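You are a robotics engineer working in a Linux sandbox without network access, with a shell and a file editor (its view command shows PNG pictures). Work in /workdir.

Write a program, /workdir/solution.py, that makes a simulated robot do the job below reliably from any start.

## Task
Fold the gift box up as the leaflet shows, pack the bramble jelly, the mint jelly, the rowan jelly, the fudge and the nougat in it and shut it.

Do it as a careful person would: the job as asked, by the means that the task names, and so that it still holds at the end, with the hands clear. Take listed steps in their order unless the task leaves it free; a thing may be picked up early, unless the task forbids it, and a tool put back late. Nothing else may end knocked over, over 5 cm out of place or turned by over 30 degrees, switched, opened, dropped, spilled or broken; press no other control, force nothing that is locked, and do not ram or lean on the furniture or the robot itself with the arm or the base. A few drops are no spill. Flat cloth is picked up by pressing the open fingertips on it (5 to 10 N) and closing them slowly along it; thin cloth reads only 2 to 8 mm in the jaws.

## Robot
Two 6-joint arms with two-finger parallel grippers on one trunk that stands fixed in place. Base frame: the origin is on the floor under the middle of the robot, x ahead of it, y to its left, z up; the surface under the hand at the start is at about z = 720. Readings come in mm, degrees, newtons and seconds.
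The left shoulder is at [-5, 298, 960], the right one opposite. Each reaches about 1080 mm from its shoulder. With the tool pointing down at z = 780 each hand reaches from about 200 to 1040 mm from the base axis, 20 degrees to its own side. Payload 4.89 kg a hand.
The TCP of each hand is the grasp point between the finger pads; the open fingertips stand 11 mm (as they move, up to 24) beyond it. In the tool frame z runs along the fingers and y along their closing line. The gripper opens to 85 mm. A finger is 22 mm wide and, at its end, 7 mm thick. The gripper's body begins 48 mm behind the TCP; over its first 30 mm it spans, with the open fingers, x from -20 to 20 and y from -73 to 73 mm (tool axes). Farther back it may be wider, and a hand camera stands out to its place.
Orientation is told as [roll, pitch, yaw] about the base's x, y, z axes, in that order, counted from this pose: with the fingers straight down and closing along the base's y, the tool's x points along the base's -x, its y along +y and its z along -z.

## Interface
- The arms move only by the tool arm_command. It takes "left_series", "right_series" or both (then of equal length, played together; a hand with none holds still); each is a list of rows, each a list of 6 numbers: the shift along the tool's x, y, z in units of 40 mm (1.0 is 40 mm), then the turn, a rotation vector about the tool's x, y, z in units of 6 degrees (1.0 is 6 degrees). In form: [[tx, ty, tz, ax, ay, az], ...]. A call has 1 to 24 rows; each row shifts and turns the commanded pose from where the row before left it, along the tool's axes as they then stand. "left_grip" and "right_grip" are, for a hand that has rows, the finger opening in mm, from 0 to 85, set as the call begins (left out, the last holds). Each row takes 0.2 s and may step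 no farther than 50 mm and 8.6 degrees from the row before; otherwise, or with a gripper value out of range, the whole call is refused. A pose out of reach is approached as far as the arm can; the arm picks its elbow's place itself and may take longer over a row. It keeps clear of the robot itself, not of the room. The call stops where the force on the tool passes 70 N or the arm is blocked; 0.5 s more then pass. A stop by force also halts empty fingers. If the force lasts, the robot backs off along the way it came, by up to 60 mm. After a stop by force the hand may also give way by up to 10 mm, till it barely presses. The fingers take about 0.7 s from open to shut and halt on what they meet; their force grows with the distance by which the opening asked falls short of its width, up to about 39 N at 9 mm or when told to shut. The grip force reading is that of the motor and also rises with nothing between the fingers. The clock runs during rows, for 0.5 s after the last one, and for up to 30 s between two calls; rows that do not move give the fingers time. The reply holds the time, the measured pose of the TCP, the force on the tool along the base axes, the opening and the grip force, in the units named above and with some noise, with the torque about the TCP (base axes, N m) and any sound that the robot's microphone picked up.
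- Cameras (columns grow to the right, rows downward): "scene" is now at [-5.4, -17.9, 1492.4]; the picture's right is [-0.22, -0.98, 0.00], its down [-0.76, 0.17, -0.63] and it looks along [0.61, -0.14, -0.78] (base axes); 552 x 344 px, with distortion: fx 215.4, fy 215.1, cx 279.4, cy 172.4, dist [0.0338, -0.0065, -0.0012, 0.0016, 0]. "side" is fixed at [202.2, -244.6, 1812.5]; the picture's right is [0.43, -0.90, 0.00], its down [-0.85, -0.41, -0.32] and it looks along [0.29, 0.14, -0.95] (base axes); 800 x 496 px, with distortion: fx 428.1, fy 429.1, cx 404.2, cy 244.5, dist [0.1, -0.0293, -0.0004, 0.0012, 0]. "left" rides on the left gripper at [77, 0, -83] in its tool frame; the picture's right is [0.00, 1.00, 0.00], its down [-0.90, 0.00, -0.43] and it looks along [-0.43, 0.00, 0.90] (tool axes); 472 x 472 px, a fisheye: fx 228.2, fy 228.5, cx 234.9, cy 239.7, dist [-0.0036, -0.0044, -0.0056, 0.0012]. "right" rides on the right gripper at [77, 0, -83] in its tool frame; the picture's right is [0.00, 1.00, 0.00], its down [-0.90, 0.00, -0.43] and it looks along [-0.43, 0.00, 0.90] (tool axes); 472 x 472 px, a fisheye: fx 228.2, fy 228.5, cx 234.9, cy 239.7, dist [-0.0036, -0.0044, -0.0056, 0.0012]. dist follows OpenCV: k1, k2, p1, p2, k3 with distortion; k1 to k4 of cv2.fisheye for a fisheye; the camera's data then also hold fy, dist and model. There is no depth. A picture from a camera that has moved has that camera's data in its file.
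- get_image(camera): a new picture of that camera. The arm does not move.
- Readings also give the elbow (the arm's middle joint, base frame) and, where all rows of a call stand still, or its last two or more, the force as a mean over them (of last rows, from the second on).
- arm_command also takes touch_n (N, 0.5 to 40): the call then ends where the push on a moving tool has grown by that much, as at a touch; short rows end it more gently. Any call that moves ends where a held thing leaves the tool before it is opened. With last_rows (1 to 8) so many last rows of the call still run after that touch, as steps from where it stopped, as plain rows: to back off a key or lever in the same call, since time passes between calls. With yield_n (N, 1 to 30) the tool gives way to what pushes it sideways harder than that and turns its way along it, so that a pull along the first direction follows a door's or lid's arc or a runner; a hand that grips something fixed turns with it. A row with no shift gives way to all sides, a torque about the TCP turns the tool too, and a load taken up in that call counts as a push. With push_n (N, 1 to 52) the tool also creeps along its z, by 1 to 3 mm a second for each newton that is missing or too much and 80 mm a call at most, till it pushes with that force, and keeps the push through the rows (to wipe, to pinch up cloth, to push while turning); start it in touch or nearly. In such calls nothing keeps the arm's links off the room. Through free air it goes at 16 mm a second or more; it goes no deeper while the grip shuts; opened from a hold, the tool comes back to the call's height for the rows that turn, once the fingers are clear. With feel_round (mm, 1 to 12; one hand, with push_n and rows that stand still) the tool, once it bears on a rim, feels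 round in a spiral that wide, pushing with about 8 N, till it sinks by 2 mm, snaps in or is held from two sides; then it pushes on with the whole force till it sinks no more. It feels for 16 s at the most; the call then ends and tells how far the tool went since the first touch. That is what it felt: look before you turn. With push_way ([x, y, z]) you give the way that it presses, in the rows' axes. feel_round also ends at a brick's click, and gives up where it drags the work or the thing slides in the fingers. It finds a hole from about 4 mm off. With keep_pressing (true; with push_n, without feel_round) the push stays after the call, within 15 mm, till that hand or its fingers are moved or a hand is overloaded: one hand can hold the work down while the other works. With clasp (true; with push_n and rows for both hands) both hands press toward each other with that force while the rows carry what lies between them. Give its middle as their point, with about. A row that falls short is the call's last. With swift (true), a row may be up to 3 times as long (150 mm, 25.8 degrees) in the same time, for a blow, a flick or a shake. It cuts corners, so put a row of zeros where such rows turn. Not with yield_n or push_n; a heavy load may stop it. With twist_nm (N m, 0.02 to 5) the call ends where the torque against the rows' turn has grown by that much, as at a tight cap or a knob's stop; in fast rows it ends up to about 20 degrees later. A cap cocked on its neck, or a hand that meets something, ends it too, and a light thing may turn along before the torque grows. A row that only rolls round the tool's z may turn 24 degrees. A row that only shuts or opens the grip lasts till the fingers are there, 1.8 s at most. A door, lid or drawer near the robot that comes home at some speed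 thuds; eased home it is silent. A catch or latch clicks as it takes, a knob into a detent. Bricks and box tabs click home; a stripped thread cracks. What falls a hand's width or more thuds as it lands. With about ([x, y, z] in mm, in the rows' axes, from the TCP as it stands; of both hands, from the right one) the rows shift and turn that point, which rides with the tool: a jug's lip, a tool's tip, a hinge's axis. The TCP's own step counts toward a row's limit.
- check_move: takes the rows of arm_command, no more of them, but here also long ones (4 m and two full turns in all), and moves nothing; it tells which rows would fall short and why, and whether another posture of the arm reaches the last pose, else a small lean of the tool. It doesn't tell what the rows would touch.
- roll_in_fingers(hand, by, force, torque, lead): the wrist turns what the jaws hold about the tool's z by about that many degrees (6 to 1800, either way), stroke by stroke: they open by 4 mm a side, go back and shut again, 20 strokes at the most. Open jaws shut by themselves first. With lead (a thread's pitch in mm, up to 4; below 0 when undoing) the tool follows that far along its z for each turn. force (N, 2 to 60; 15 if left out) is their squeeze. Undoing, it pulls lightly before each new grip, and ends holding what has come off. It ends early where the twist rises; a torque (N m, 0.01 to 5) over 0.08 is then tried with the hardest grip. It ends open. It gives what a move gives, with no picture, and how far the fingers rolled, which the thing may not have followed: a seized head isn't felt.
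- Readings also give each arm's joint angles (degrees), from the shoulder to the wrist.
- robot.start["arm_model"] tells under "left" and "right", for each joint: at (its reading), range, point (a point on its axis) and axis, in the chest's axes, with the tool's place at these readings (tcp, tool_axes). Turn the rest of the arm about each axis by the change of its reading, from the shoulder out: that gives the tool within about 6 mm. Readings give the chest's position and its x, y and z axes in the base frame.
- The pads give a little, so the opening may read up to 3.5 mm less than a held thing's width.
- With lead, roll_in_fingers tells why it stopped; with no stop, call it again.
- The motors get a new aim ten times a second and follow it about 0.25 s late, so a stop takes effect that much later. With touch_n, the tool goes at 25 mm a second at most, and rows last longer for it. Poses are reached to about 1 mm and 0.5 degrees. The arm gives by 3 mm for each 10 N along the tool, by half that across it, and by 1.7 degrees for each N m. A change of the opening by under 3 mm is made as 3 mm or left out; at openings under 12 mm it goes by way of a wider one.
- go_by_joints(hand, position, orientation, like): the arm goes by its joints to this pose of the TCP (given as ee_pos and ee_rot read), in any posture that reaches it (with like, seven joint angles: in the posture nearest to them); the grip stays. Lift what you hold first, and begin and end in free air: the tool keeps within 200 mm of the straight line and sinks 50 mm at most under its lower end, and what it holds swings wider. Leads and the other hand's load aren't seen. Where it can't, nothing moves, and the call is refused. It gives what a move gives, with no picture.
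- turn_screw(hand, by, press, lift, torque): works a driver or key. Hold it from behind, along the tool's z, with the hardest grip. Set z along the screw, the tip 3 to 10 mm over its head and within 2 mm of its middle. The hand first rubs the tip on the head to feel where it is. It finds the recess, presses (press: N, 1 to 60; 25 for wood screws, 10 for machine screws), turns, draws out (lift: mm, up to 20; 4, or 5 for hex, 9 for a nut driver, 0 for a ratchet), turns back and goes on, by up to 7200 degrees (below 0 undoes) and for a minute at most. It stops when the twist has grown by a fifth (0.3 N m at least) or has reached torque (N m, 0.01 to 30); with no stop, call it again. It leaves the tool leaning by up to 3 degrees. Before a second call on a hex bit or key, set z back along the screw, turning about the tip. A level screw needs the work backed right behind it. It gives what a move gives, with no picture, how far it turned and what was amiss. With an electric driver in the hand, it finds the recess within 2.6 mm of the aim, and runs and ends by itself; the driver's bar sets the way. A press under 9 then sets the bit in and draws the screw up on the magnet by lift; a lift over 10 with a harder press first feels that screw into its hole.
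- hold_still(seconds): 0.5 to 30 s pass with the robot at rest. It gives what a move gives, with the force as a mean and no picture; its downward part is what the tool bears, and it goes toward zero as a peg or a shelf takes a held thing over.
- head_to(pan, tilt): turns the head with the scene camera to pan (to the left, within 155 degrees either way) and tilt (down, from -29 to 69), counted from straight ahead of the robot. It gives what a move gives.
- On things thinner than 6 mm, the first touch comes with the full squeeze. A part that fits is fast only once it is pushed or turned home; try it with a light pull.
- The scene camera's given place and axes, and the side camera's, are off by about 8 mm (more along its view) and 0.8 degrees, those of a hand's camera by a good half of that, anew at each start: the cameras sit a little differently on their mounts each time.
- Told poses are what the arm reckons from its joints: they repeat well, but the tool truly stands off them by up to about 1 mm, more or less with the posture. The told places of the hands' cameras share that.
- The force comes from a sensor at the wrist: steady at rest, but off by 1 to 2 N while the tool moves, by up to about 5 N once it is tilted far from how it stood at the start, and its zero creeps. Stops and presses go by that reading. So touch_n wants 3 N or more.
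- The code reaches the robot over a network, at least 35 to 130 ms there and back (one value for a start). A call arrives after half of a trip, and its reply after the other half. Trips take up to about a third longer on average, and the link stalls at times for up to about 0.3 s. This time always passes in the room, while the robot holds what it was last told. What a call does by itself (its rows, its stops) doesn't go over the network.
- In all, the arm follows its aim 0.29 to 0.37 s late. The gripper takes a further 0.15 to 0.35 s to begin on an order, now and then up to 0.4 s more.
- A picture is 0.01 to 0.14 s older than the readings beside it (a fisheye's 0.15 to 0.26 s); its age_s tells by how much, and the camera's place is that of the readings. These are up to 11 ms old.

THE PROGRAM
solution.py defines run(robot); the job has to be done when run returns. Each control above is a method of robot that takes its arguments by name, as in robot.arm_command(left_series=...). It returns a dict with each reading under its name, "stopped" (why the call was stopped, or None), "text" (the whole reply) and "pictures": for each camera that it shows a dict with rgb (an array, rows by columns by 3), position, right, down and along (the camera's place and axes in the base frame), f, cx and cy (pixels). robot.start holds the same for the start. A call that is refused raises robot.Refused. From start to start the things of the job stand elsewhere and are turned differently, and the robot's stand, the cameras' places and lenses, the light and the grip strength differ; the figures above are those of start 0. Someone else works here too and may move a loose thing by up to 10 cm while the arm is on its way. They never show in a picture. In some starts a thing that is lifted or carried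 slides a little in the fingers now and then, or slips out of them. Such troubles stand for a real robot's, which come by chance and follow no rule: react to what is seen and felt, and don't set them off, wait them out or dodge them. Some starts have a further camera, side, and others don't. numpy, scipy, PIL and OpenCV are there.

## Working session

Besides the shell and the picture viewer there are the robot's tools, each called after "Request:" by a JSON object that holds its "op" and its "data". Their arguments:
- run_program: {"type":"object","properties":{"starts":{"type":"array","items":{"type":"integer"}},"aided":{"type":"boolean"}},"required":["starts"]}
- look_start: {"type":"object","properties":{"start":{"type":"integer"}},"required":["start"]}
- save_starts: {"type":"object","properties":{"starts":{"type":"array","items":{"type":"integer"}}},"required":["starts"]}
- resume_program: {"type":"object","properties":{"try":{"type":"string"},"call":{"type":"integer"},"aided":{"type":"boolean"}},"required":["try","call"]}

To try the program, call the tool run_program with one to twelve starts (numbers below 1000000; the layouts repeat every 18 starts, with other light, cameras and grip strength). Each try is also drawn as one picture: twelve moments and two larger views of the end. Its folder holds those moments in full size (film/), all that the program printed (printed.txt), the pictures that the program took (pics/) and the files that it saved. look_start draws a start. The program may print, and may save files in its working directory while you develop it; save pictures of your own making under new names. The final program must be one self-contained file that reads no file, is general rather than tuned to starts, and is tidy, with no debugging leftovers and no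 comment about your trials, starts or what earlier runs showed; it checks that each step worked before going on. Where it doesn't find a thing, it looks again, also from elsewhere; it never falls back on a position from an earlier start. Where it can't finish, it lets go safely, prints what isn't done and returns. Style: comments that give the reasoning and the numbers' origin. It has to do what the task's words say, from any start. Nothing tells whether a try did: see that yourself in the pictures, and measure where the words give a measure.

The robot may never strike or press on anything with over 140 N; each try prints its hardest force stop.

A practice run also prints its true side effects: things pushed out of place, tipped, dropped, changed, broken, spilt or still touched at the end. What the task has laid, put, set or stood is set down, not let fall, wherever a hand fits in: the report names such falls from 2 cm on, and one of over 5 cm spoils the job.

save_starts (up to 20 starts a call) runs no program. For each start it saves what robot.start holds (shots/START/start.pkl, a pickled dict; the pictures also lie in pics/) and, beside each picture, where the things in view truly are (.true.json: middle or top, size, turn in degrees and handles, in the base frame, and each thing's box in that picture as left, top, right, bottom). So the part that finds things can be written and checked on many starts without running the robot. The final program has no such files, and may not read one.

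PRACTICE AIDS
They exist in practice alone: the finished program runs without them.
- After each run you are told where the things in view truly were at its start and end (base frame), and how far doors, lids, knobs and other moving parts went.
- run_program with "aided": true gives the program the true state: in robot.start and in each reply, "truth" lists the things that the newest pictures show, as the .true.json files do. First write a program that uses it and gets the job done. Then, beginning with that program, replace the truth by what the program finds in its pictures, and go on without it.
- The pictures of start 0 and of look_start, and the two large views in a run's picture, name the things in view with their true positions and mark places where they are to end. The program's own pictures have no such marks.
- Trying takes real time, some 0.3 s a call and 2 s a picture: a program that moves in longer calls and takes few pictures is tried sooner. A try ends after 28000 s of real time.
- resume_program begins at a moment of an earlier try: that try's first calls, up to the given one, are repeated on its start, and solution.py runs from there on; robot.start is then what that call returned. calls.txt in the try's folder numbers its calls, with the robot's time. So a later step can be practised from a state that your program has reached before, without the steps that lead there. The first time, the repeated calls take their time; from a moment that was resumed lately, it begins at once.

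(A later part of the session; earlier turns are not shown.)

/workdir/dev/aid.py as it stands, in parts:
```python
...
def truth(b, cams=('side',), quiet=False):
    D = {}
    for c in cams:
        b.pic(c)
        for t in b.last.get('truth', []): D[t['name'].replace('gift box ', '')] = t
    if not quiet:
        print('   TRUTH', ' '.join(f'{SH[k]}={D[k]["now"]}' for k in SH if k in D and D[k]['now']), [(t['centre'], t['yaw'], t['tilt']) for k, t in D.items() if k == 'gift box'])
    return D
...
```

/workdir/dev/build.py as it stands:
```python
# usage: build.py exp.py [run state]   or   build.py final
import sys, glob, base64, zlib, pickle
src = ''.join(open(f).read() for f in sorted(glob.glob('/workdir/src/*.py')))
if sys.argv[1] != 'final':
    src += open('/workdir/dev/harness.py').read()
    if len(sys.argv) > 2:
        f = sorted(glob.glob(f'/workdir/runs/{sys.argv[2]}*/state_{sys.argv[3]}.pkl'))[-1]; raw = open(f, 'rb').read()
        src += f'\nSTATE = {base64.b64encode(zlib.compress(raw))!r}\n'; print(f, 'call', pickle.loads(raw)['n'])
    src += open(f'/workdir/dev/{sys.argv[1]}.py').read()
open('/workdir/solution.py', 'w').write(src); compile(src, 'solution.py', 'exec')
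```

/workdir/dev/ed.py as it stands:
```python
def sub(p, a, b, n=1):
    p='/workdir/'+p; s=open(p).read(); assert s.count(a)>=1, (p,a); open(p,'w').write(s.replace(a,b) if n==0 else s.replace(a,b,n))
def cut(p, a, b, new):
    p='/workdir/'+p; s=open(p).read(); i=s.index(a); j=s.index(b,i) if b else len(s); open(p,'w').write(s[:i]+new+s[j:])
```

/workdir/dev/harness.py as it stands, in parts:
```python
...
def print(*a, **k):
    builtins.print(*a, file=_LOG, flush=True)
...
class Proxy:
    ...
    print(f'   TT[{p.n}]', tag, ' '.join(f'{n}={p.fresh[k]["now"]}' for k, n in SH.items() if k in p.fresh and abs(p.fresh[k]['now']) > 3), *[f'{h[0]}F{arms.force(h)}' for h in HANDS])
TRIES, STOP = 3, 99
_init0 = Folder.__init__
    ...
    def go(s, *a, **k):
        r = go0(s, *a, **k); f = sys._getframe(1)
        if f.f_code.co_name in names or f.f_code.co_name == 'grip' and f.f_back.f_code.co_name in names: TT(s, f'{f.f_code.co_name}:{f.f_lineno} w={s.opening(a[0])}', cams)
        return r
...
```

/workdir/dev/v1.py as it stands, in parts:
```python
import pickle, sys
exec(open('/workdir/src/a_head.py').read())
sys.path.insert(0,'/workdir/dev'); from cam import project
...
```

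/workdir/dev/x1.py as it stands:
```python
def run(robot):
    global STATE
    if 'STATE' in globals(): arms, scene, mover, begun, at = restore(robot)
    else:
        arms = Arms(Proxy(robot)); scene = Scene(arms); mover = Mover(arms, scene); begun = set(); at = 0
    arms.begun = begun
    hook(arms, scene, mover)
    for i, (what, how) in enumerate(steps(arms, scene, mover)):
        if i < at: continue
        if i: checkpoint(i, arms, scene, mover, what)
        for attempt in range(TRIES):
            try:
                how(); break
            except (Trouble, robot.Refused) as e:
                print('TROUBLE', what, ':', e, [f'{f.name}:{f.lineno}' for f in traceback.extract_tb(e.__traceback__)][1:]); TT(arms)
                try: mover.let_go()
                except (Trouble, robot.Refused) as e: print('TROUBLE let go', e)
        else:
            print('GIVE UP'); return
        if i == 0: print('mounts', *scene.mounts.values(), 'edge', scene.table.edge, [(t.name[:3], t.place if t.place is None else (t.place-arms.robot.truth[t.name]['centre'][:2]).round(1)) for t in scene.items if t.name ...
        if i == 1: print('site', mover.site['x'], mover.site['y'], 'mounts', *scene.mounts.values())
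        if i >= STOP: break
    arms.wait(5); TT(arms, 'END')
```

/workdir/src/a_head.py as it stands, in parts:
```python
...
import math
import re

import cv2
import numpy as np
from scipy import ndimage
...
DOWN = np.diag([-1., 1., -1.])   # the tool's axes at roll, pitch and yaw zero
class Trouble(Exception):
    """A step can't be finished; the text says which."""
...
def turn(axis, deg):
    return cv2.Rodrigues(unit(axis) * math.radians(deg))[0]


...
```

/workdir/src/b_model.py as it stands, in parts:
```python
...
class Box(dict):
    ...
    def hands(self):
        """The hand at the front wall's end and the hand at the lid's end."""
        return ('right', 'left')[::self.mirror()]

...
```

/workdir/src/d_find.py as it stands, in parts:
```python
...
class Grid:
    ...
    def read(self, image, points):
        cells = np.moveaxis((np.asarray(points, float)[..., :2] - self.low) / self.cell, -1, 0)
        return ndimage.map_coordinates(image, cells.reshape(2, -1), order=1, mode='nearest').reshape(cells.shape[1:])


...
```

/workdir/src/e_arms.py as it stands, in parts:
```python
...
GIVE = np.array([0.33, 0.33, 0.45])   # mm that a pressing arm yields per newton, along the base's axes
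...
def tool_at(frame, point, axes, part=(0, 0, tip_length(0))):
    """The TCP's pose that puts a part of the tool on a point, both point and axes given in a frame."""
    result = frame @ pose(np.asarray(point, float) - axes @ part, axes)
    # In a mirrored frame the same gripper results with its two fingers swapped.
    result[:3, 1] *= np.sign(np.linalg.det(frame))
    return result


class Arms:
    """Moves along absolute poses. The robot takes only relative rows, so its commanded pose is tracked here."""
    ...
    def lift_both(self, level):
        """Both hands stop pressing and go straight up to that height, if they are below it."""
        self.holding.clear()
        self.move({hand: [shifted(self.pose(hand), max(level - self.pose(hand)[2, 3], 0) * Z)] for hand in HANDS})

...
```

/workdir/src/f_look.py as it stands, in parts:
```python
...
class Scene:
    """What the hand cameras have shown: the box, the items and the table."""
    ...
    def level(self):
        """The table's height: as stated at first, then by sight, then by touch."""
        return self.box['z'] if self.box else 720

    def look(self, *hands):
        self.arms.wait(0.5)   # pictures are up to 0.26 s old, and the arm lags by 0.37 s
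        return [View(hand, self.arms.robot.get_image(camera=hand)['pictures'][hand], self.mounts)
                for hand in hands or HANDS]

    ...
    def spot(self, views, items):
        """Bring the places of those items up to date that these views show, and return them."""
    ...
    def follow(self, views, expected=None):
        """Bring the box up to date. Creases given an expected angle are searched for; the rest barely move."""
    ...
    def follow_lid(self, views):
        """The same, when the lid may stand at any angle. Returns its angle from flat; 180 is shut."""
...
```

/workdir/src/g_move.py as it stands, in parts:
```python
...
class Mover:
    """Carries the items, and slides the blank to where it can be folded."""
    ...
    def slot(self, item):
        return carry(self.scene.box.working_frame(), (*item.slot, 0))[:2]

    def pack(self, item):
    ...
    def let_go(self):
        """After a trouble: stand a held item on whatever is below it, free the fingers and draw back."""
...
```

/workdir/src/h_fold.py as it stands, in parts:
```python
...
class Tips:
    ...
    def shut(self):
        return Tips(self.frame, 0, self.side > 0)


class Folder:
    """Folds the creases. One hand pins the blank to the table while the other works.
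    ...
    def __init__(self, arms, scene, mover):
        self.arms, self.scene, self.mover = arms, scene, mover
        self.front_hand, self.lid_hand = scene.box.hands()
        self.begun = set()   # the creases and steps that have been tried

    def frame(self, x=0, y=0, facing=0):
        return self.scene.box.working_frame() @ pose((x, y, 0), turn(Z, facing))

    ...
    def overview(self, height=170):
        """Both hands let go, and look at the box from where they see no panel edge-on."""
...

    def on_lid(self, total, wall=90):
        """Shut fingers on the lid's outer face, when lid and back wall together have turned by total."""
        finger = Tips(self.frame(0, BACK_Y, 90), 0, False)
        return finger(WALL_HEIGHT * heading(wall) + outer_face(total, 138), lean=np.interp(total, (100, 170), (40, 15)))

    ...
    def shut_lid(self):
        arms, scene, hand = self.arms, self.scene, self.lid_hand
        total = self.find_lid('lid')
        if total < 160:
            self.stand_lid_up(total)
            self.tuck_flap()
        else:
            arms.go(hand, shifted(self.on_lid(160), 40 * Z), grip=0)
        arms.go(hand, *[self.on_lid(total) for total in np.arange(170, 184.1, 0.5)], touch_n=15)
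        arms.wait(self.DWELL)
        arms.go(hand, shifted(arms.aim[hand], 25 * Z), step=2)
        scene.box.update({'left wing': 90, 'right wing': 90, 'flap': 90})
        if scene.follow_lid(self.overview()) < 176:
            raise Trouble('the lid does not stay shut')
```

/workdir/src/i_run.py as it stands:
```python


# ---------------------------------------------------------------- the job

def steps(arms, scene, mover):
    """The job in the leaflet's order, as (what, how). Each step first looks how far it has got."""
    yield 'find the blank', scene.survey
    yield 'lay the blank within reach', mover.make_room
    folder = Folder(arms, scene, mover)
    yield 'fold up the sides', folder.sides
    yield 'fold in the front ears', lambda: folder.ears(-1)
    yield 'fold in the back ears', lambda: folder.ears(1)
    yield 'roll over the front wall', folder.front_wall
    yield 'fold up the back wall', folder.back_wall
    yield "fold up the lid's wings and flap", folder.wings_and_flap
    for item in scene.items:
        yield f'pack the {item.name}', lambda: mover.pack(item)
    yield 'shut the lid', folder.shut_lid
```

View /workdir/runs/049_start13/film.png

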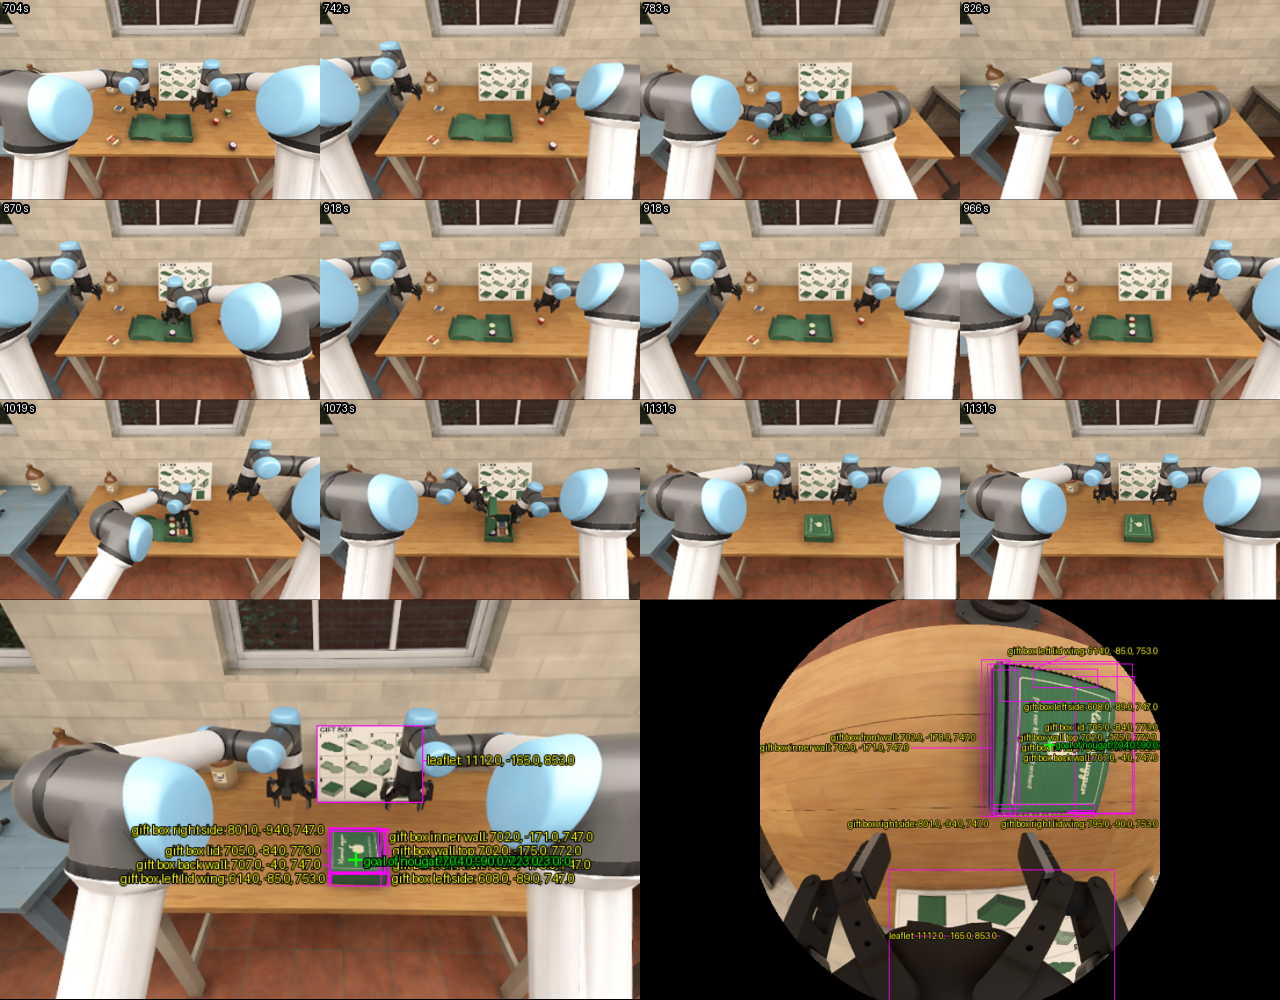

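```bash
cd /workdir && python3 - <<'E'
exec(open('/workdir/dev/ed.py').read())
p='src/h_fold.py'
sub(p,'''        self.front_hand, self.lid_hand = scene.box.hands()
        self.begun = set()   # the creases and steps that have been tried
''','''        self.begun = set()   # the creases that have been tried

    @property
    def front_hand(self):
        return self.scene.box.hands()[0]

    @property
    def lid_hand(self):
        return self.scene.box.hands()[1]
''')
sub(p,'''        scene.box.update({'left wing': 90, 'right wing': 90, 'flap': 90})
        if scene.follow_lid(self.overview()) < 176:
            raise Trouble('the lid does not stay shut')
''','''        scene.box.update({'left wing': 90, 'right wing': 90, 'flap': 90})
        views = self.overview()
        # Seen from above, a lid that is slightly ajar hides in the tray's outline; a low view shows it.
        arms.go(self.front_hand, tool_at(self.frame(), (-110, -90, 130), turn(Y, -30) @ DOWN))
        total = scene.follow_lid(views + scene.look(self.front_hand))
        arms.lift_both(scene.level() + 200)
        if total < 176:
            raise Trouble('the lid does not stay shut')
''')
sub(p,'''    def on_lid(self''','''    def check_contents(self):
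        """Everything has to be seen in its slot before the lid hides it."""
        scene, views = self.scene, self.overview()
        scene.follow(views)
        seen = scene.spot(views, scene.items)
        for item in scene.items:
            if item not in seen or np.linalg.norm(item.place - self.mover.slot(item)) > 15:
                self.mover.pack(item)

    def on_lid(self''')
open('/workdir/src/i_run.py','w').write('''

# ---------------------------------------------------------------- the job

def steps(scene, mover, folder):
    """The job in the leaflet's order, as (what, how). Each step first looks how far it has got."""
    return [('find the blank', scene.survey),
            ('lay the blank within reach', mover.make_room),
            ('fold up the sides', folder.sides),
            ('fold in the front ears', partial(folder.ears, -1)),
            ('fold in the back ears', partial(folder.ears, 1)),
            ('roll over the front wall', folder.front_wall),
            ('fold up the back wall', folder.back_wall),
            ("fold up the lid's wings and flap", folder.wings_and_flap),
            *[(f'pack the {item.name}', partial(mover.pack, item)) for item in scene.items],
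            ('check the contents', folder.check_contents),
            ('shut the lid', folder.shut_lid)]


def run(robot):
    arms = Arms(robot)
    scene = Scene(arms)
    mover = Mover(arms, scene)
    job = steps(scene, mover, Folder(arms, scene, mover))
    for index, (what, how) in enumerate(job):
        for _ in range(4):
            try:
                how()
                break
            except (Trouble, robot.Refused) as trouble:
                print(f'Trying to {what}: {trouble}.')
                with suppress(Trouble, robot.Refused):
                    mover.let_go()
        else:
            print('Not done: ' + '; '.join(what for what, _ in job[index:]) + '.')
            return
    print('The box is folded, packed and shut.')
''')
sub('src/a_head.py','import re\n','import re\nfrom contextlib import suppress\nfrom functools import partial\n')
sub('dev/x1.py','enumerate(steps(arms, scene, mover))','enumerate(steps(scene, mover, Folder(arms, scene, mover)))')
sub('dev/harness.py','TRIES, STOP = 3, 99','TRIES, STOP = 4, 99')
sub('dev/x1.py',"[(t.name[:3], t.place if t.place is None else (t.place-arms.robot.truth[t.name]['centre'][:2]).round(1)) for t in scene.items if t.name in arms.robot.truth])","[t.name for t in scene.items if t.place is None])")
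E
cat > dev/sum.sh <<'E'
#!/bin/bash
# short summary of a run's logs: troubles, odd events and the end state
n=$(ls /workdir/runs | tail -1 | cut -c1-3); n=${1:-$n}
for d in /workdir/runs/${n}_*; do echo "#### $(basename $d) $(grep -h '^site' $d/log.txt | cut -c1-20) $(grep -o 'edge .*' $d/log.txt) parks $(grep -c 'park:.*set_down' $d/log.txt)"
grep -h -E "TROUBLE|GIVE UP|END|NOT SEEN|STOPPED|FAILED|heard|passed its|blocked|reach|truth None" $d/log.txt | grep -v "^== " | grep -v "seat_front_wall.*heard: click, click" | sed 's/ [LR]S=[0-9./]*//g; s/ [LR][FB]E=[0-9./]*//g' | cut -c1-${W:-190} | head -${N:-14}; grep -h "shut_lid.*follow_lid" $d/log.txt | tail -1 | grep -o "BW=.*"; done
E
chmod +x dev/sum.sh; python3 dev/build.py x1
```

```text
(no output)
```

Request:
{"op": "run_program", "data": {"starts": [1,2,4,9,14,15,16,6], "aided": true}}

```text
start 1: the program ran to its end; ended at 926 s after 514 calls; force stops 0; side effects: none; picture: runs/050_start1/film.png
truly, at the start (base frame, mm): gift box middle [795.0, -130.0, 721.0], turned -174.0 degrees; bramble jelly middle [562.0, -370.0, 741.0], turned 142.0 degrees; gift box inside top [796.0, -131.0, 723.0], turned -174.0 degrees; mint jelly middle [577.0, -502.0, 741.0], turned -63.0 degrees; rowan jelly middle [699.0, -539.0, 741.0], turned 79.0 degrees; fudge middle [791.0, 158.0, 732.0], turned 4.0 degrees; nougat middle [629.0, 179.0, 732.0], turned 96.0 degrees; gift box right lid wing middle [709.0, -364.0, 721.0], turned to 0.0 degrees (shut 90.0, open 0.0); gift box right back ear middle [687.0, -255.0, 721.0], turned to 0.0 degrees (shut 90.0, open 0.0); gift box right front ear middle [661.0, -32.0, 721.0], turned to -0.0 degrees (shut 90.0, open 0.0); gift box lid middle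 [820.0, -348.0, 721.0], turned to 0.0 degrees (shut 90.0, open 0.0); gift box lid flap middle [832.0, -449.0, 721.0], turned to 0.0 degrees (shut 90.0, open 0.0); gift box inner wall middle [776.0, 39.0, 721.0], turned to -0.0 degrees (shut 90.0, open 0.0); gift box back wall middle [808.0, -241.0, 721.0], turned to -0.0 degrees (shut 90.0, open 0.0); gift box wall top middle [779.0, 10.0, 721.0], turned to -0.0 degrees (shut 90.0, open 0.0); gift box right side middle [674.0, -144.0, 721.0], turned to 0.0 degrees (shut 90.0, open 0.0)
truly, at the end (base frame, mm): gift box middle [716.0, 60.0, 721.0], turned -180.0 degrees; bramble jelly middle [661.0, 24.0, 744.0], turned 141.0 degrees; gift box inside top [716.0, 58.0, 723.0], turned -180.0 degrees; mint jelly middle [717.0, 25.0, 744.0], turned -63.0 degrees; rowan jelly middle [775.0, 23.0, 744.0], turned 79.0 degrees; fudge middle [683.0, 90.0, 735.0], turned 91.0 degrees; nougat middle [597.0, 349.0, 732.0], turned 91.0 degrees; gift box right front ear middle [649.0, 143.0, 747.0], turned to 89.6 degrees (shut 90.0, open 0.0); gift box wall top middle [716.0, 144.0, 772.0], turned to 92.9 degrees (shut 90.0, open 0.0); gift box front wall middle [716.0, 147.0, 747.0], turned to 89.5 degrees (shut 90.0, open 0.0); gift box inner wall middle [716.0, 140.0, 747.0], turned to 86.3 degrees (shut 90.0, open 0.0); gift box right side middle [620.0, 60.0, 747.0], turned to 89.5 degrees (shut 90.0, open 0.0); gift box left front ear middle [784.0, 144.0, 747.0], turned to 89.6 degrees (shut 90.0, open 0.0); gift box left side middle [813.0, 60.0, 747.0], turned to 89.5 degrees (shut 90.0, open 0.0); gift box right back ear middle [648.0, -24.0, 747.0], turned to 88.8 degrees (shut 90.0, open 0.0); gift box left back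 ear middle [785.0, -25.0, 747.0], turned to 86.6 degrees (shut 90.0, open 0.0)
truly, parts that move: gift box right lid wing turns from 90 (shut) to 0 (open) degrees: 0 at the start, 0 to 155.3 on the way, 92.2 at the end; gift box right back ear turns from 90 (shut) to 0 (open) degrees: 0 at the start, -3.1 to 149.7 on the way, 88.8 at the end; gift box right front ear turns from 90 (shut) to 0 (open) degrees: -0 at the start, -3.1 to 136.3 on the way, 89.6 at the end; gift box lid turns from 90 (shut) to 0 (open) degrees: 0 at the start, -1.1 to 14.1 on the way, -0.8 at the end; gift box lid flap turns from 90 (shut) to 0 (open) degrees: 0 at the start, 0 to 135.7 on the way, 80 at the end; gift box inner wall turns from 90 (shut) to 0 (open) degrees: -0 at the start, -0 to 109.1 on the way, 86.3 at the end; gift box back wall turns from 90 (shut) to 0 (open) degrees: -0 at the start, -0.1 to 1.7 on the way, 1.7 at the end; gift box wall top turns from 90 (shut) to 0 (open) degrees: -0 at the start, -0 to 95.5 on the way, 92.9 at the end

start 2: the program ran to its end; ended at 891 s after 522 calls; force stops 0; side effects: gb jar1 was dropped, not set down; mint jelly was let fall 7 cm into its place; picture: runs/050_start2/film.png
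truly, at the start (base frame, mm): gift box middle [683.0, 30.0, 721.0], turned -25.0 degrees; bramble jelly middle [578.0, -177.0, 741.0], turned 86.0 degrees; gift box inside top [684.0, 32.0, 723.0], turned -25.0 degrees; mint jelly middle [781.0, -275.0, 741.0], turned 36.0 degrees; rowan jelly middle [686.0, -231.0, 741.0], turned -153.0 degrees; fudge middle [645.0, 425.0, 732.0], turned -27.0 degrees; nougat middle [960.0, 438.0, 732.0], turned -96.0 degrees; gift box left lid wing middle [676.0, 279.0, 721.0], turned to 0.0 degrees (shut 90.0, open 0.0); gift box lid flap middle [819.0, 322.0, 721.0], turned to 0.0 degrees (shut 90.0, open 0.0); gift box lid middle [776.0, 229.0, 721.0], turned to 0.0 degrees (shut 90.0, open 0.0); gift box left back ear middle [620.0, 183.0, 721.0], turned to 0.0 degrees (shut 90.0, open 0.0); gift box inner wall middle [612.0, -123.0, 721.0], turned to -0.0 degrees (shut 90.0, open 0.0); gift box wall top middle [624.0, -98.0, 721.0], turned to -0.0 degrees (shut 90.0, open 0.0); gift box front wall middle [636.0, -72.0, 721.0], turned to -0.0 degrees (shut 90.0, open 0.0); gift box back wall middle [731.0, 132.0, 721.0], turned to -0.0 degrees (shut 90.0, open 0.0); gift box left front ear middle [525.0, -20.0, 721.0], turned to -0.0 degrees (shut 90.0, open 0.0)
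truly, at the end (base frame, mm): gift box middle [707.0, -54.0, 721.0], turned -2.0 degrees; bramble jelly middle [652.0, -16.0, 744.0], turned 82.0 degrees; gift box inside top [707.0, -52.0, 723.0], turned -2.0 degrees; mint jelly middle [748.0, -41.0, 744.0], turned -46.0 degrees; rowan jelly middle [699.0, -351.0, 741.0], turned -154.0 degrees; fudge middle [645.0, 425.0, 732.0], turned -27.0 degrees; nougat middle [960.0, 438.0, 732.0], turned -96.0 degrees; gift box left lid wing middle [624.0, 171.0, 746.0], turned to 91.2 degrees (shut 90.0, open 0.0); gift box wall top middle [704.0, -137.0, 772.0], turned to 94.4 degrees (shut 90.0, open 0.0); gift box left front ear middle [637.0, -135.0, 747.0], turned to 89.6 degrees (shut 90.0, open 0.0); gift box lid flap middle [718.0, 250.0, 749.0], turned to 79.5 degrees (shut 90.0, open 0.0); gift box front wall middle [704.0, -140.0, 747.0], turned to 89.5 degrees (shut 90.0, open 0.0); gift box inner wall middle [704.0, -133.0, 747.0], turned to 84.8 degrees (shut 90.0, open 0.0); gift box left side middle [610.0, -50.0, 747.0], turned to 89.7 degrees (shut 90.0, open 0.0); gift box lid middle [715.0, 165.0, 726.0], turned to -0.9 degrees (shut 90.0, open 0.0); gift box left back ear middle [642.0, 33.0, 747.0], turned to 87.3 degrees (shut 90.0, open 0.0)
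truly, parts that move: gift box left lid wing turns from 90 (shut) to 0 (open) degrees: 0 at the start, 0 to 153.7 on the way, 91.2 at the end; gift box lid flap turns from 90 (shut) to 0 (open) degrees: 0 at the start, 0 to 134.8 on the way, 79.5 at the end; gift box lid turns from 90 (shut) to 0 (open) degrees: 0 at the start, -1.3 to 14.2 on the way, -0.9 at the end; gift box left back ear turns from 90 (shut) to 0 (open) degrees: 0 at the start, -2.5 to 147.2 on the way, 87.3 at the end; gift box inner wall turns from 90 (shut) to 0 (open) degrees: -0 at the start, -0 to 108.5 on the way, 84.8 at the end; gift box wall top turns from 90 (shut) to 0 (open) degrees: -0 at the start, -0 to 97.1 on the way, 94.4 at the end; gift box front wall turns from 90 (shut) to 0 (open) degrees: -0 at the start, -0 to 96.1 on the way, 89.5 at the end; gift box back wall turns from 90 (shut) to 0 (open) degrees: -0 at the start, -0.1 to 2.5 on the way, 2.5 at the end

start 4: the program ran to its end; ended at 1181 s after 672 calls; force stops 0; side effects: none; picture: runs/050_start4/film.png
truly, at the start (base frame, mm): gift box middle [756.0, 79.0, 721.0], turned 28.0 degrees; bramble jelly middle [683.0, -218.0, 741.0], turned 133.0 degrees; gift box inside top [755.0, 81.0, 723.0], turned 28.0 degrees; mint jelly middle [634.0, -147.0, 741.0], turned 102.0 degrees; rowan jelly middle [956.0, -177.0, 741.0], turned 61.0 degrees; fudge middle [807.0, 467.0, 732.0], turned -3.0 degrees; nougat middle [1008.0, 534.0, 732.0], turned -124.0 degrees; gift box lid flap middle [603.0, 362.0, 721.0], turned to 0.0 degrees (shut 90.0, open 0.0); gift box lid middle [652.0, 272.0, 721.0], turned to -0.0 degrees (shut 90.0, open 0.0); gift box left lid wing middle [552.0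, 222.0, 721.0], turned to 0.0 degrees (shut 90.0, open 0.0); gift box right lid wing middle [749.0, 328.0, 721.0], turned to 0.0 degrees (shut 90.0, open 0.0); gift box back wall middle [703.0, 178.0, 721.0], turned to -0.0 degrees (shut 90.0, open 0.0); gift box left back ear middle [596.0, 120.0, 721.0], turned to 0.0 degrees (shut 90.0, open 0.0); gift box left front ear middle [703.0, -78.0, 721.0], turned to -0.0 degrees (shut 90.0, open 0.0); gift box right back ear middle [810.0, 236.0, 721.0], turned to 0.0 degrees (shut 90.0, open 0.0); gift box left side middle [649.0, 21.0, 721.0], turned to 0.0 degrees (shut 90.0, open 0.0)
truly, at the end (base frame, mm): gift box middle [739.0, -104.0, 721.0], turned 0.0 degrees; bramble jelly middle [684.0, -67.0, 744.0], turned 135.0 degrees; gift box inside top [739.0, -102.0, 723.0], turned 0.0 degrees; mint jelly middle [739.0, -65.0, 744.0], turned 104.0 degrees; rowan jelly middle [800.0, -66.0, 744.0], turned 64.0 degrees; fudge middle [707.0, -136.0, 735.0], turned 90.0 degrees; nougat middle [774.0, -133.0, 735.0], turned -90.0 degrees; gift box left front ear middle [672.0, -188.0, 747.0], turned to 89.6 degrees (shut 90.0, open 0.0); gift box wall top middle [739.0, -188.0, 772.0], turned to 94.2 degrees (shut 90.0, open 0.0); gift box left lid wing middle [648.0, -101.0, 753.0], turned to 91.0 degrees (shut 90.0, open 0.0); gift box left side middle [643.0, -104.0, 747.0], turned to 89.8 degrees (shut 90.0, open 0.0); gift box lid flap middle [739.0, -179.0, 753.0], turned to 87.6 degrees (shut 90.0, open 0.0); gift box front wall middle [739.0, -191.0, 747.0], turned to 89.5 degrees (shut 90.0, open 0.0); gift box inner wall middle [739.0, -184.0, 747.0], turned to 85.0 degrees (shut 90.0, open 0.0); gift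 box right back ear middle [807.0, -20.0, 747.0], turned to 89.4 degrees (shut 90.0, open 0.0); gift box back wall middle [739.0, -16.0, 747.0], turned to 87.5 degrees (shut 90.0, open 0.0)
truly, parts that move: gift box lid flap turns from 90 (shut) to 0 (open) degrees: 0 at the start, 0 to 134.1 on the way, 87.6 at the end; gift box lid turns from 90 (shut) to 0 (open) degrees: -0 at the start, -2.3 to 92.1 on the way, 92 at the end; gift box left lid wing turns from 90 (shut) to 0 (open) degrees: 0 at the start, 0 to 153.4 on the way, 91 at the end; gift box right lid wing turns from 90 (shut) to 0 (open) degrees: 0 at the start, 0 to 156.4 on the way, 93.6 at the end; gift box back wall turns from 90 (shut) to 0 (open) degrees: -0 at the start, -0.1 to 87.5 on the way, 87.5 at the end; gift box left back ear turns from 90 (shut) to 0 (open) degrees: 0 at the start, -6 to 147.8 on the way, 87.4 at the end; gift box left front ear turns from 90 (shut) to 0 (open) degrees: -0 at the start, -6.1 to 140.7 on the way, 89.6 at the end; gift box right back ear turns from 90 (shut) to 0 (open) degrees: 0 at the start, -0.1 to 145.7 on the way, 89.4 at the end

start 9: the program ran to its end; ended at 1066 s after 580 calls; force stops 0; side effects: none; picture: runs/050_start9/film.png
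truly, at the start (base frame, mm): gift box middle [770.0, 81.0, 721.0], turned 5.0 degrees; bramble jelly middle [736.0, -249.0, 741.0], turned 6.0 degrees; gift box inside top [770.0, 83.0, 723.0], turned 5.0 degrees; mint jelly middle [776.0, -421.0, 741.0], turned 12.0 degrees; rowan jelly middle [974.0, -219.0, 741.0], turned 171.0 degrees; fudge middle [724.0, 503.0, 732.0], turned -142.0 degrees; nougat middle [847.0, 489.0, 732.0], turned 38.0 degrees; gift box left lid wing middle [641.0, 294.0, 721.0], turned to 0.0 degrees (shut 90.0, open 0.0); gift box left front ear middle [657.0, -41.0, 721.0], turned to -0.0 degrees (shut 90.0, open 0.0); gift box left back ear middle [639.0, 183.0, 721.0], turned to 0.0 degrees (shut 90.0, open 0.0); gift box lid middle [752.0, 300.0, 721.0], turned to 0.0 degrees (shut 90.0, open 0.0); gift box lid flap middle [744.0, 402.0, 721.0], turned to 0.0 degrees (shut 90.0, open 0.0); gift box inner wall middle [784.0, -88.0, 721.0], turned to -0.0 degrees (shut 90.0, open 0.0); gift box wall top middle [781.0, -60.0, 721.0], turned to -0.0 degrees (shut 90.0, open 0.0); gift box front wall middle [779.0, -31.0, 721.0], turned to -0.0 degrees (shut 90.0, open 0.0); gift box back wall middle [761.0, 193.0, 721.0], turned to -0.0 degrees (shut 90.0, open 0.0)
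truly, at the end (base frame, mm): gift box middle [737.0, -112.0, 721.0], turned 0.0 degrees; bramble jelly middle [682.0, -72.0, 744.0], turned 7.0 degrees; gift box inside top [737.0, -111.0, 723.0], turned 0.0 degrees; mint jelly middle [737.0, -74.0, 744.0], turned 12.0 degrees; rowan jelly middle [795.0, -75.0, 744.0], turned 169.0 degrees; fudge middle [693.0, -136.0, 735.0], turned -101.0 degrees; nougat middle [777.0, -139.0, 735.0], turned 98.0 degrees; gift box left front ear middle [669.0, -195.0, 747.0], turned to 89.6 degrees (shut 90.0, open 0.0); gift box wall top middle [736.0, -196.0, 772.0], turned to 94.2 degrees (shut 90.0, open 0.0); gift box left lid wing middle [645.0, -108.0, 753.0], turned to 90.2 degrees (shut 90.0, open 0.0); gift box left side middle [640.0, -112.0, 747.0], turned to 89.8 degrees (shut 90.0, open 0.0); gift box lid flap middle [736.0, -188.0, 752.0], turned to 87.3 degrees (shut 90.0, open 0.0); gift box right back ear middle [805.0, -30.0, 747.0], turned to 89.4 degrees (shut 90.0, open 0.0); gift box back wall middle [737.0, -25.0, 747.0], turned to 87.5 degrees (shut 90.0, open 0.0); gift box front wall middle [736.0, -199.0, 747.0], turned to 89.5 degrees (shut 90.0, open 0.0); gift box inner wall middle [736.0, -192.0, 747.0], turned to 84.9 degrees (shut 90.0, open 0.0)
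truly, parts that move: gift box left lid wing turns from 90 (shut) to 0 (open) degrees: 0 at the start, 0 to 152 on the way, 90.2 at the end; gift box left front ear turns from 90 (shut) to 0 (open) degrees: -0 at the start, -3.4 to 140 on the way, 89.6 at the end; gift box left back ear turns from 90 (shut) to 0 (open) degrees: 0 at the start, -3.3 to 147.8 on the way, 87.2 at the end; gift box lid turns from 90 (shut) to 0 (open) degrees: 0 at the start, -1.6 to 92.4 on the way, 92.4 at the end; gift box lid flap turns from 90 (shut) to 0 (open) degrees: 0 at the start, 0 to 134.3 on the way, 87.3 at the end; gift box inner wall turns from 90 (shut) to 0 (open) degrees: -0 at the start, -0 to 109 on the way, 84.9 at the end; gift box wall top turns from 90 (shut) to 0 (open) degrees: -0 at the start, -0 to 94.3 on the way, 94.2 at the end; gift box front wall turns from 90 (shut) to 0 (open) degrees: -0 at the start, -0 to 96 on the way, 89.5 at the end

start 14: the program ran to its end; ended at 1153 s after 628 calls; force stops 0; side effects: none; picture: runs/050_start14/film.png
truly, at the start (base frame, mm): gift box middle [723.0, -99.0, 721.0], turned 17.0 degrees; bramble jelly middle [765.0, -501.0, 741.0], turned 167.0 degrees; gift box inside top [723.0, -97.0, 723.0], turned 17.0 degrees; mint jelly middle [804.0, -330.0, 741.0], turned 76.0 degrees; rowan jelly middle [877.0, -355.0, 741.0], turned 131.0 degrees; fudge middle [664.0, 337.0, 732.0], turned -45.0 degrees; nougat middle [984.0, 331.0, 732.0], turned 18.0 degrees; gift box lid flap middle [629.0, 209.0, 721.0], turned to 0.0 degrees (shut 90.0, open 0.0); gift box left front ear middle [640.0, -242.0, 721.0], turned to -0.0 degrees (shut 90.0, open 0.0); gift box left lid wing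 middle [551.0, 81.0, 721.0], turned to 0.0 degrees (shut 90.0, open 0.0); gift box lid middle [659.0, 111.0, 721.0], turned to -0.0 degrees (shut 90.0, open 0.0); gift box left side middle [607.0, -135.0, 721.0], turned to 0.0 degrees (shut 90.0, open 0.0); gift box left back ear middle [574.0, -28.0, 721.0], turned to 0.0 degrees (shut 90.0, open 0.0); gift box right lid wing middle [765.0, 147.0, 721.0], turned to 0.0 degrees (shut 90.0, open 0.0); gift box back wall middle [690.0, 9.0, 721.0], turned to -0.0 degrees (shut 90.0, open 0.0); gift box inner wall middle [773.0, -261.0, 721.0], turned to -0.0 degrees (shut 90.0, open 0.0)
truly, at the end (base frame, mm): gift box middle [734.0, -114.0, 721.0], turned 1.0 degrees; bramble jelly middle [677.0, -77.0, 744.0], turned 167.0 degrees; gift box inside top [734.0, -112.0, 723.0], turned 1.0 degrees; mint jelly middle [735.0, -78.0, 744.0], turned 76.0 degrees; rowan jelly middle [791.0, -76.0, 744.0], turned 133.0 degrees; fudge middle [700.0, -142.0, 735.0], turned -89.0 degrees; nougat middle [765.0, -140.0, 735.0], turned 91.0 degrees; gift box left front ear middle [668.0, -198.0, 747.0], turned to 89.6 degrees (shut 90.0, open 0.0); gift box wall top middle [735.0, -197.0, 772.0], turned to 94.2 degrees (shut 90.0, open 0.0); gift box left lid wing middle [642.0, -112.0, 753.0], turned to 91.4 degrees (shut 90.0, open 0.0); gift box left side middle [637.0, -116.0, 747.0], turned to 89.8 degrees (shut 90.0, open 0.0); gift box lid flap middle [735.0, -189.0, 752.0], turned to 87.5 degrees (shut 90.0, open 0.0); gift box right back ear middle [800.0, -29.0, 747.0], turned to 89.4 degrees (shut 90.0, open 0.0); gift box back wall middle [732.0, -26.0, 747.0], turned to 87.5 degrees (shut 90.0, open 0.0); gift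 box front wall middle [736.0, -201.0, 747.0], turned to 89.5 degrees (shut 90.0, open 0.0); gift box inner wall middle [735.0, -193.0, 747.0], turned to 85.0 degrees (shut 90.0, open 0.0)
truly, parts that move: gift box lid flap turns from 90 (shut) to 0 (open) degrees: 0 at the start, 0 to 131.9 on the way, 87.5 at the end; gift box left front ear turns from 90 (shut) to 0 (open) degrees: -0 at the start, -1 to 141.3 on the way, 89.6 at the end; gift box left lid wing turns from 90 (shut) to 0 (open) degrees: 0 at the start, 0 to 153.8 on the way, 91.4 at the end; gift box lid turns from 90 (shut) to 0 (open) degrees: -0 at the start, -1.9 to 92.3 on the way, 92.2 at the end; gift box left side turns from 90 (shut) to 0 (open) degrees: 0 at the start, 0 to 134.7 on the way, 89.8 at the end; gift box left back ear turns from 90 (shut) to 0 (open) degrees: 0 at the start, -0.9 to 148.2 on the way, 87.8 at the end; gift box right lid wing turns from 90 (shut) to 0 (open) degrees: 0 at the start, 0 to 152.9 on the way, 90.7 at the end; gift box back wall turns from 90 (shut) to 0 (open) degrees: -0 at the start, -0.2 to 87.5 on the way, 87.5 at the end

start 15: the program ran to its end; ended at 1116 s after 622 calls; force stops 0; side effects: none; picture: runs/050_start15/film.png
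truly, at the start (base frame, mm): gift box middle [742.0, -20.0, 721.0], turned 16.0 degrees; bramble jelly middle [941.0, -154.0, 741.0], turned 126.0 degrees; gift box inside top [742.0, -19.0, 723.0], turned 16.0 degrees; mint jelly middle [648.0, -323.0, 741.0], turned 1.0 degrees; rowan jelly middle [728.0, -438.0, 741.0], turned -111.0 degrees; fudge middle [994.0, 289.0, 732.0], turned -53.0 degrees; nougat middle [671.0, 501.0, 732.0], turned -11.0 degrees; gift box left front ear middle [655.0, -162.0, 721.0], turned to -0.0 degrees (shut 90.0, open 0.0); gift box lid middle [684.0, 191.0, 721.0], turned to -0.0 degrees (shut 90.0, open 0.0); gift box inner wall middle [788.0, -184.0, 721.0], turned to -0.0 degrees (shut 90.0, open 0.0); gift box lid flap middle [656.0, 290.0, 721.0], turned to 0.0 degrees (shut 90.0, open 0.0); gift box left lid wing middle [575.0, 164.0, 721.0], turned to 0.0 degrees (shut 90.0, open 0.0); gift box wall top middle [780.0, -156.0, 721.0], turned to -0.0 degrees (shut 90.0, open 0.0); gift box right lid wing middle [790.0, 224.0, 721.0], turned to 0.0 degrees (shut 90.0, open 0.0); gift box back wall middle [712.0, 88.0, 721.0], turned to -0.0 degrees (shut 90.0, open 0.0); gift box front wall middle [772.0, -129.0, 721.0], turned to -0.0 degrees (shut 90.0, open 0.0)
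truly, at the end (base frame, mm): gift box middle [753.0, -104.0, 721.0], turned 2.0 degrees; bramble jelly middle [697.0, -69.0, 744.0], turned 129.0 degrees; gift box inside top [752.0, -102.0, 723.0], turned 2.0 degrees; mint jelly middle [754.0, -69.0, 744.0], turned 3.0 degrees; rowan jelly middle [811.0, -65.0, 744.0], turned -109.0 degrees; fudge middle [721.0, -135.0, 735.0], turned -88.0 degrees; nougat middle [785.0, -134.0, 735.0], turned -88.0 degrees; gift box left front ear middle [688.0, -189.0, 747.0], turned to 89.6 degrees (shut 90.0, open 0.0); gift box wall top middle [755.0, -187.0, 772.0], turned to 92.6 degrees (shut 90.0, open 0.0); gift box left lid wing middle [661.0, -103.0, 752.0], turned to 92.0 degrees (shut 90.0, open 0.0); gift box left side middle [656.0, -107.0, 747.0], turned to 89.6 degrees (shut 90.0, open 0.0); gift box right back ear middle [818.0, -18.0, 747.0], turned to 89.4 degrees (shut 90.0, open 0.0); gift box lid flap middle [755.0, -179.0, 749.0], turned to 86.6 degrees (shut 90.0, open 0.0); gift box back wall middle [750.0, -16.0, 747.0], turned to 87.6 degrees (shut 90.0, open 0.0); gift box front wall middle [755.0, -191.0, 747.0], turned to 89.5 degrees (shut 90.0, open 0.0); gift box inner wall middle [755.0, -184.0, 747.0], turned to 86.6 degrees (shut 90.0, open 0.0)
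truly, parts that move: gift box left front ear turns from 90 (shut) to 0 (open) degrees: -0 at the start, -2.6 to 138.5 on the way, 89.6 at the end; gift box lid turns from 90 (shut) to 0 (open) degrees: -0 at the start, -2.1 to 93.2 on the way, 93.1 at the end; gift box inner wall turns from 90 (shut) to 0 (open) degrees: -0 at the start, -0 to 109 on the way, 86.6 at the end; gift box lid flap turns from 90 (shut) to 0 (open) degrees: 0 at the start, 0 to 135.1 on the way, 86.6 at the end; gift box left lid wing turns from 90 (shut) to 0 (open) degrees: 0 at the start, 0 to 155 on the way, 92 at the end; gift box wall top turns from 90 (shut) to 0 (open) degrees: -0 at the start, -0 to 95.8 on the way, 92.6 at the end; gift box right lid wing turns from 90 (shut) to 0 (open) degrees: 0 at the start, 0 to 153.1 on the way, 90.9 at the end; gift box back wall turns from 90 (shut) to 0 (open) degrees: -0 at the start, -0.1 to 87.6 on the way, 87.6 at the end

start 16: the program ran to its end; ended at 1008 s after 527 calls; force stops 0; side effects: none; picture: runs/050_start16/film.png
truly, at the start (base frame, mm): gift box middle [675.0, 70.0, 721.0], turned -175.0 degrees; bramble jelly middle [528.0, -218.0, 741.0], turned 165.0 degrees; gift box inside top [675.0, 68.0, 723.0], turned -175.0 degrees; mint jelly middle [620.0, -542.0, 741.0], turned 85.0 degrees; rowan jelly middle [684.0, -491.0, 741.0], turned 85.0 degrees; fudge middle [635.0, 408.0, 732.0], turned -141.0 degrees; nougat middle [532.0, 277.0, 732.0], turned 47.0 degrees; gift box inner wall middle [659.0, 239.0, 721.0], turned to -0.0 degrees (shut 90.0, open 0.0); gift box wall top middle [662.0, 210.0, 721.0], turned to -0.0 degrees (shut 90.0, open 0.0); gift box front wall middle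 [665.0, 182.0, 721.0], turned to -0.0 degrees (shut 90.0, open 0.0); gift box left front ear middle [786.0, 193.0, 721.0], turned to -0.0 degrees (shut 90.0, open 0.0); gift box right front ear middle [543.0, 170.0, 721.0], turned to -0.0 degrees (shut 90.0, open 0.0); gift box lid flap middle [705.0, -251.0, 721.0], turned to 0.0 degrees (shut 90.0, open 0.0); gift box right lid wing middle [585.0, -162.0, 721.0], turned to 0.0 degrees (shut 90.0, open 0.0); gift box left side middle [797.0, 81.0, 721.0], turned to 0.0 degrees (shut 90.0, open 0.0); gift box lid middle [696.0, -149.0, 721.0], turned to 0.0 degrees (shut 90.0, open 0.0)
truly, at the end (base frame, mm): gift box middle [668.0, 78.0, 721.0], turned -177.0 degrees; bramble jelly middle [614.0, 40.0, 744.0], turned 167.0 degrees; gift box inside top [668.0, 76.0, 723.0], turned -177.0 degrees; mint jelly middle [672.0, 42.0, 744.0], turned 87.0 degrees; rowan jelly middle [729.0, 46.0, 744.0], turned 88.0 degrees; fudge middle [632.0, 107.0, 735.0], turned -87.0 degrees; nougat middle [698.0, 114.0, 735.0], turned 93.0 degrees; gift box right front ear middle [597.0, 158.0, 747.0], turned to 89.6 degrees (shut 90.0, open 0.0); gift box wall top middle [665.0, 161.0, 772.0], turned to 92.5 degrees (shut 90.0, open 0.0); gift box right lid wing middle [577.0, 70.0, 753.0], turned to 90.1 degrees (shut 90.0, open 0.0); gift box right side middle [572.0, 74.0, 747.0], turned to 89.6 degrees (shut 90.0, open 0.0); gift box lid flap middle [665.0, 153.0, 753.0], turned to 87.6 degrees (shut 90.0, open 0.0); gift box left back ear middle [740.0, -2.0, 747.0], turned to 89.4 degrees (shut 90.0, open 0.0); gift box back wall middle [672.0, -10.0, 747.0], turned to 87.5 degrees (shut 90.0, open 0.0); gift box front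 wall middle [665.0, 165.0, 747.0], turned to 89.5 degrees (shut 90.0, open 0.0); gift box inner wall middle [665.0, 158.0, 747.0], turned to 86.7 degrees (shut 90.0, open 0.0)
truly, parts that move: gift box inner wall turns from 90 (shut) to 0 (open) degrees: -0 at the start, -0 to 109.2 on the way, 86.7 at the end; gift box wall top turns from 90 (shut) to 0 (open) degrees: -0 at the start, -0 to 92.5 on the way, 92.5 at the end; gift box front wall turns from 90 (shut) to 0 (open) degrees: -0 at the start, -0 to 95.7 on the way, 89.5 at the end; gift box left front ear turns from 90 (shut) to 0 (open) degrees: -0 at the start, -1.9 to 136.5 on the way, 89.6 at the end; gift box right front ear turns from 90 (shut) to 0 (open) degrees: -0 at the start, -2.7 to 140.7 on the way, 89.6 at the end; gift box lid flap turns from 90 (shut) to 0 (open) degrees: 0 at the start, 0 to 133.8 on the way, 87.6 at the end; gift box right lid wing turns from 90 (shut) to 0 (open) degrees: 0 at the start, 0 to 151.8 on the way, 90.1 at the end; gift box left side turns from 90 (shut) to 0 (open) degrees: 0 at the start, 0 to 135.3 on the way, 89.4 at the end

start 6: the program ran to its end; ended at 989 s after 549 calls; force stops 0; side effects: none; picture: runs/050_start6/film.png
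truly, at the start (base frame, mm): gift box middle [799.0, -60.0, 721.0], turned -8.0 degrees; bramble jelly middle [639.0, -256.0, 741.0], turned 76.0 degrees; gift box inside top [800.0, -58.0, 723.0], turned -8.0 degrees; mint jelly middle [701.0, -352.0, 741.0], turned -115.0 degrees; rowan jelly middle [740.0, -453.0, 741.0], turned -149.0 degrees; fudge middle [775.0, 403.0, 732.0], turned -109.0 degrees; nougat middle [899.0, 429.0, 732.0], turned 29.0 degrees; gift box inner wall middle [774.0, -228.0, 721.0], turned to -0.0 degrees (shut 90.0, open 0.0); gift box wall top middle [779.0, -200.0, 721.0], turned to -0.0 degrees (shut 90.0, open 0.0); gift box left front ear middle [662.0, -153.0, 721.0], turned to -0.0 degrees (shut 90.0, open 0.0); gift box left lid wing middle [721.0, 177.0, 721.0], turned to 0.0 degrees (shut 90.0, open 0.0); gift box front wall middle [783.0, -171.0, 721.0], turned to -0.0 degrees (shut 90.0, open 0.0); gift box lid flap middle [847.0, 258.0, 721.0], turned to 0.0 degrees (shut 90.0, open 0.0); gift box lid middle [832.0, 157.0, 721.0], turned to 0.0 degrees (shut 90.0, open 0.0); gift box left back ear middle [695.0, 68.0, 721.0], turned to 0.0 degrees (shut 90.0, open 0.0); gift box right front ear middle [903.0, -189.0, 721.0], turned to -0.0 degrees (shut 90.0, open 0.0)
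truly, at the end (base frame, mm): gift box middle [741.0, -106.0, 721.0], turned -2.0 degrees; bramble jelly middle [687.0, -67.0, 744.0], turned 74.0 degrees; gift box inside top [741.0, -105.0, 723.0], turned -2.0 degrees; mint jelly middle [742.0, -69.0, 744.0], turned -117.0 degrees; rowan jelly middle [799.0, -71.0, 744.0], turned -151.0 degrees; nougat middle [772.0, -131.0, 735.0], turned 88.0 degrees; gift box left front ear middle [671.0, -188.0, 747.0], turned to 89.6 degrees (shut 90.0, open 0.0); gift box wall top middle [738.0, -190.0, 772.0], turned to 93.8 degrees (shut 90.0, open 0.0); gift box left lid wing middle [649.0, -100.0, 752.0], turned to 90.8 degrees (shut 90.0, open 0.0); gift box left side middle [644.0, -104.0, 747.0], turned to 89.8 degrees (shut 90.0, open 0.0); gift box right back ear middle [811.0, -25.0, 747.0], turned to 89.5 degrees (shut 90.0, open 0.0); gift box back wall middle [743.0, -19.0, 747.0], turned to 87.5 degrees (shut 90.0, open 0.0); gift box lid flap middle [739.0, -181.0, 751.0], turned to 87.0 degrees (shut 90.0, open 0.0); gift box front wall middle [738.0, -193.0, 747.0], turned to 89.5 degrees (shut 90.0, open 0.0); gift box inner wall middle [739.0, -186.0, 747.0], turned to 85.4 degrees (shut 90.0, open 0.0); gift box lid middle [741.0, -99.0, 772.0], turned to 92.7 degrees (shut 90.0, open 0.0)
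truly, parts that move: gift box inner wall turns from 90 (shut) to 0 (open) degrees: -0 at the start, -0 to 108.5 on the way, 85.4 at the end; gift box wall top turns from 90 (shut) to 0 (open) degrees: -0 at the start, -0 to 96.2 on the way, 93.8 at the end; gift box left front ear turns from 90 (shut) to 0 (open) degrees: -0 at the start, -3.3 to 140.2 on the way, 89.6 at the end; gift box left lid wing turns from 90 (shut) to 0 (open) degrees: 0 at the start, 0 to 153 on the way, 90.8 at the end; gift box front wall turns from 90 (shut) to 0 (open) degrees: -0 at the start, -0 to 95.6 on the way, 89.5 at the end; gift box lid flap turns from 90 (shut) to 0 (open) degrees: 0 at the start, 0 to 134.4 on the way, 87 at the end; gift box lid turns from 90 (shut) to 0 (open) degrees: 0 at the start, -1.9 to 92.7 on the way, 92.7 at the end; gift box left back ear turns from 90 (shut) to 0 (open) degrees: 0 at the start, -3.2 to 150.4 on the way, 88.8 at the end
```

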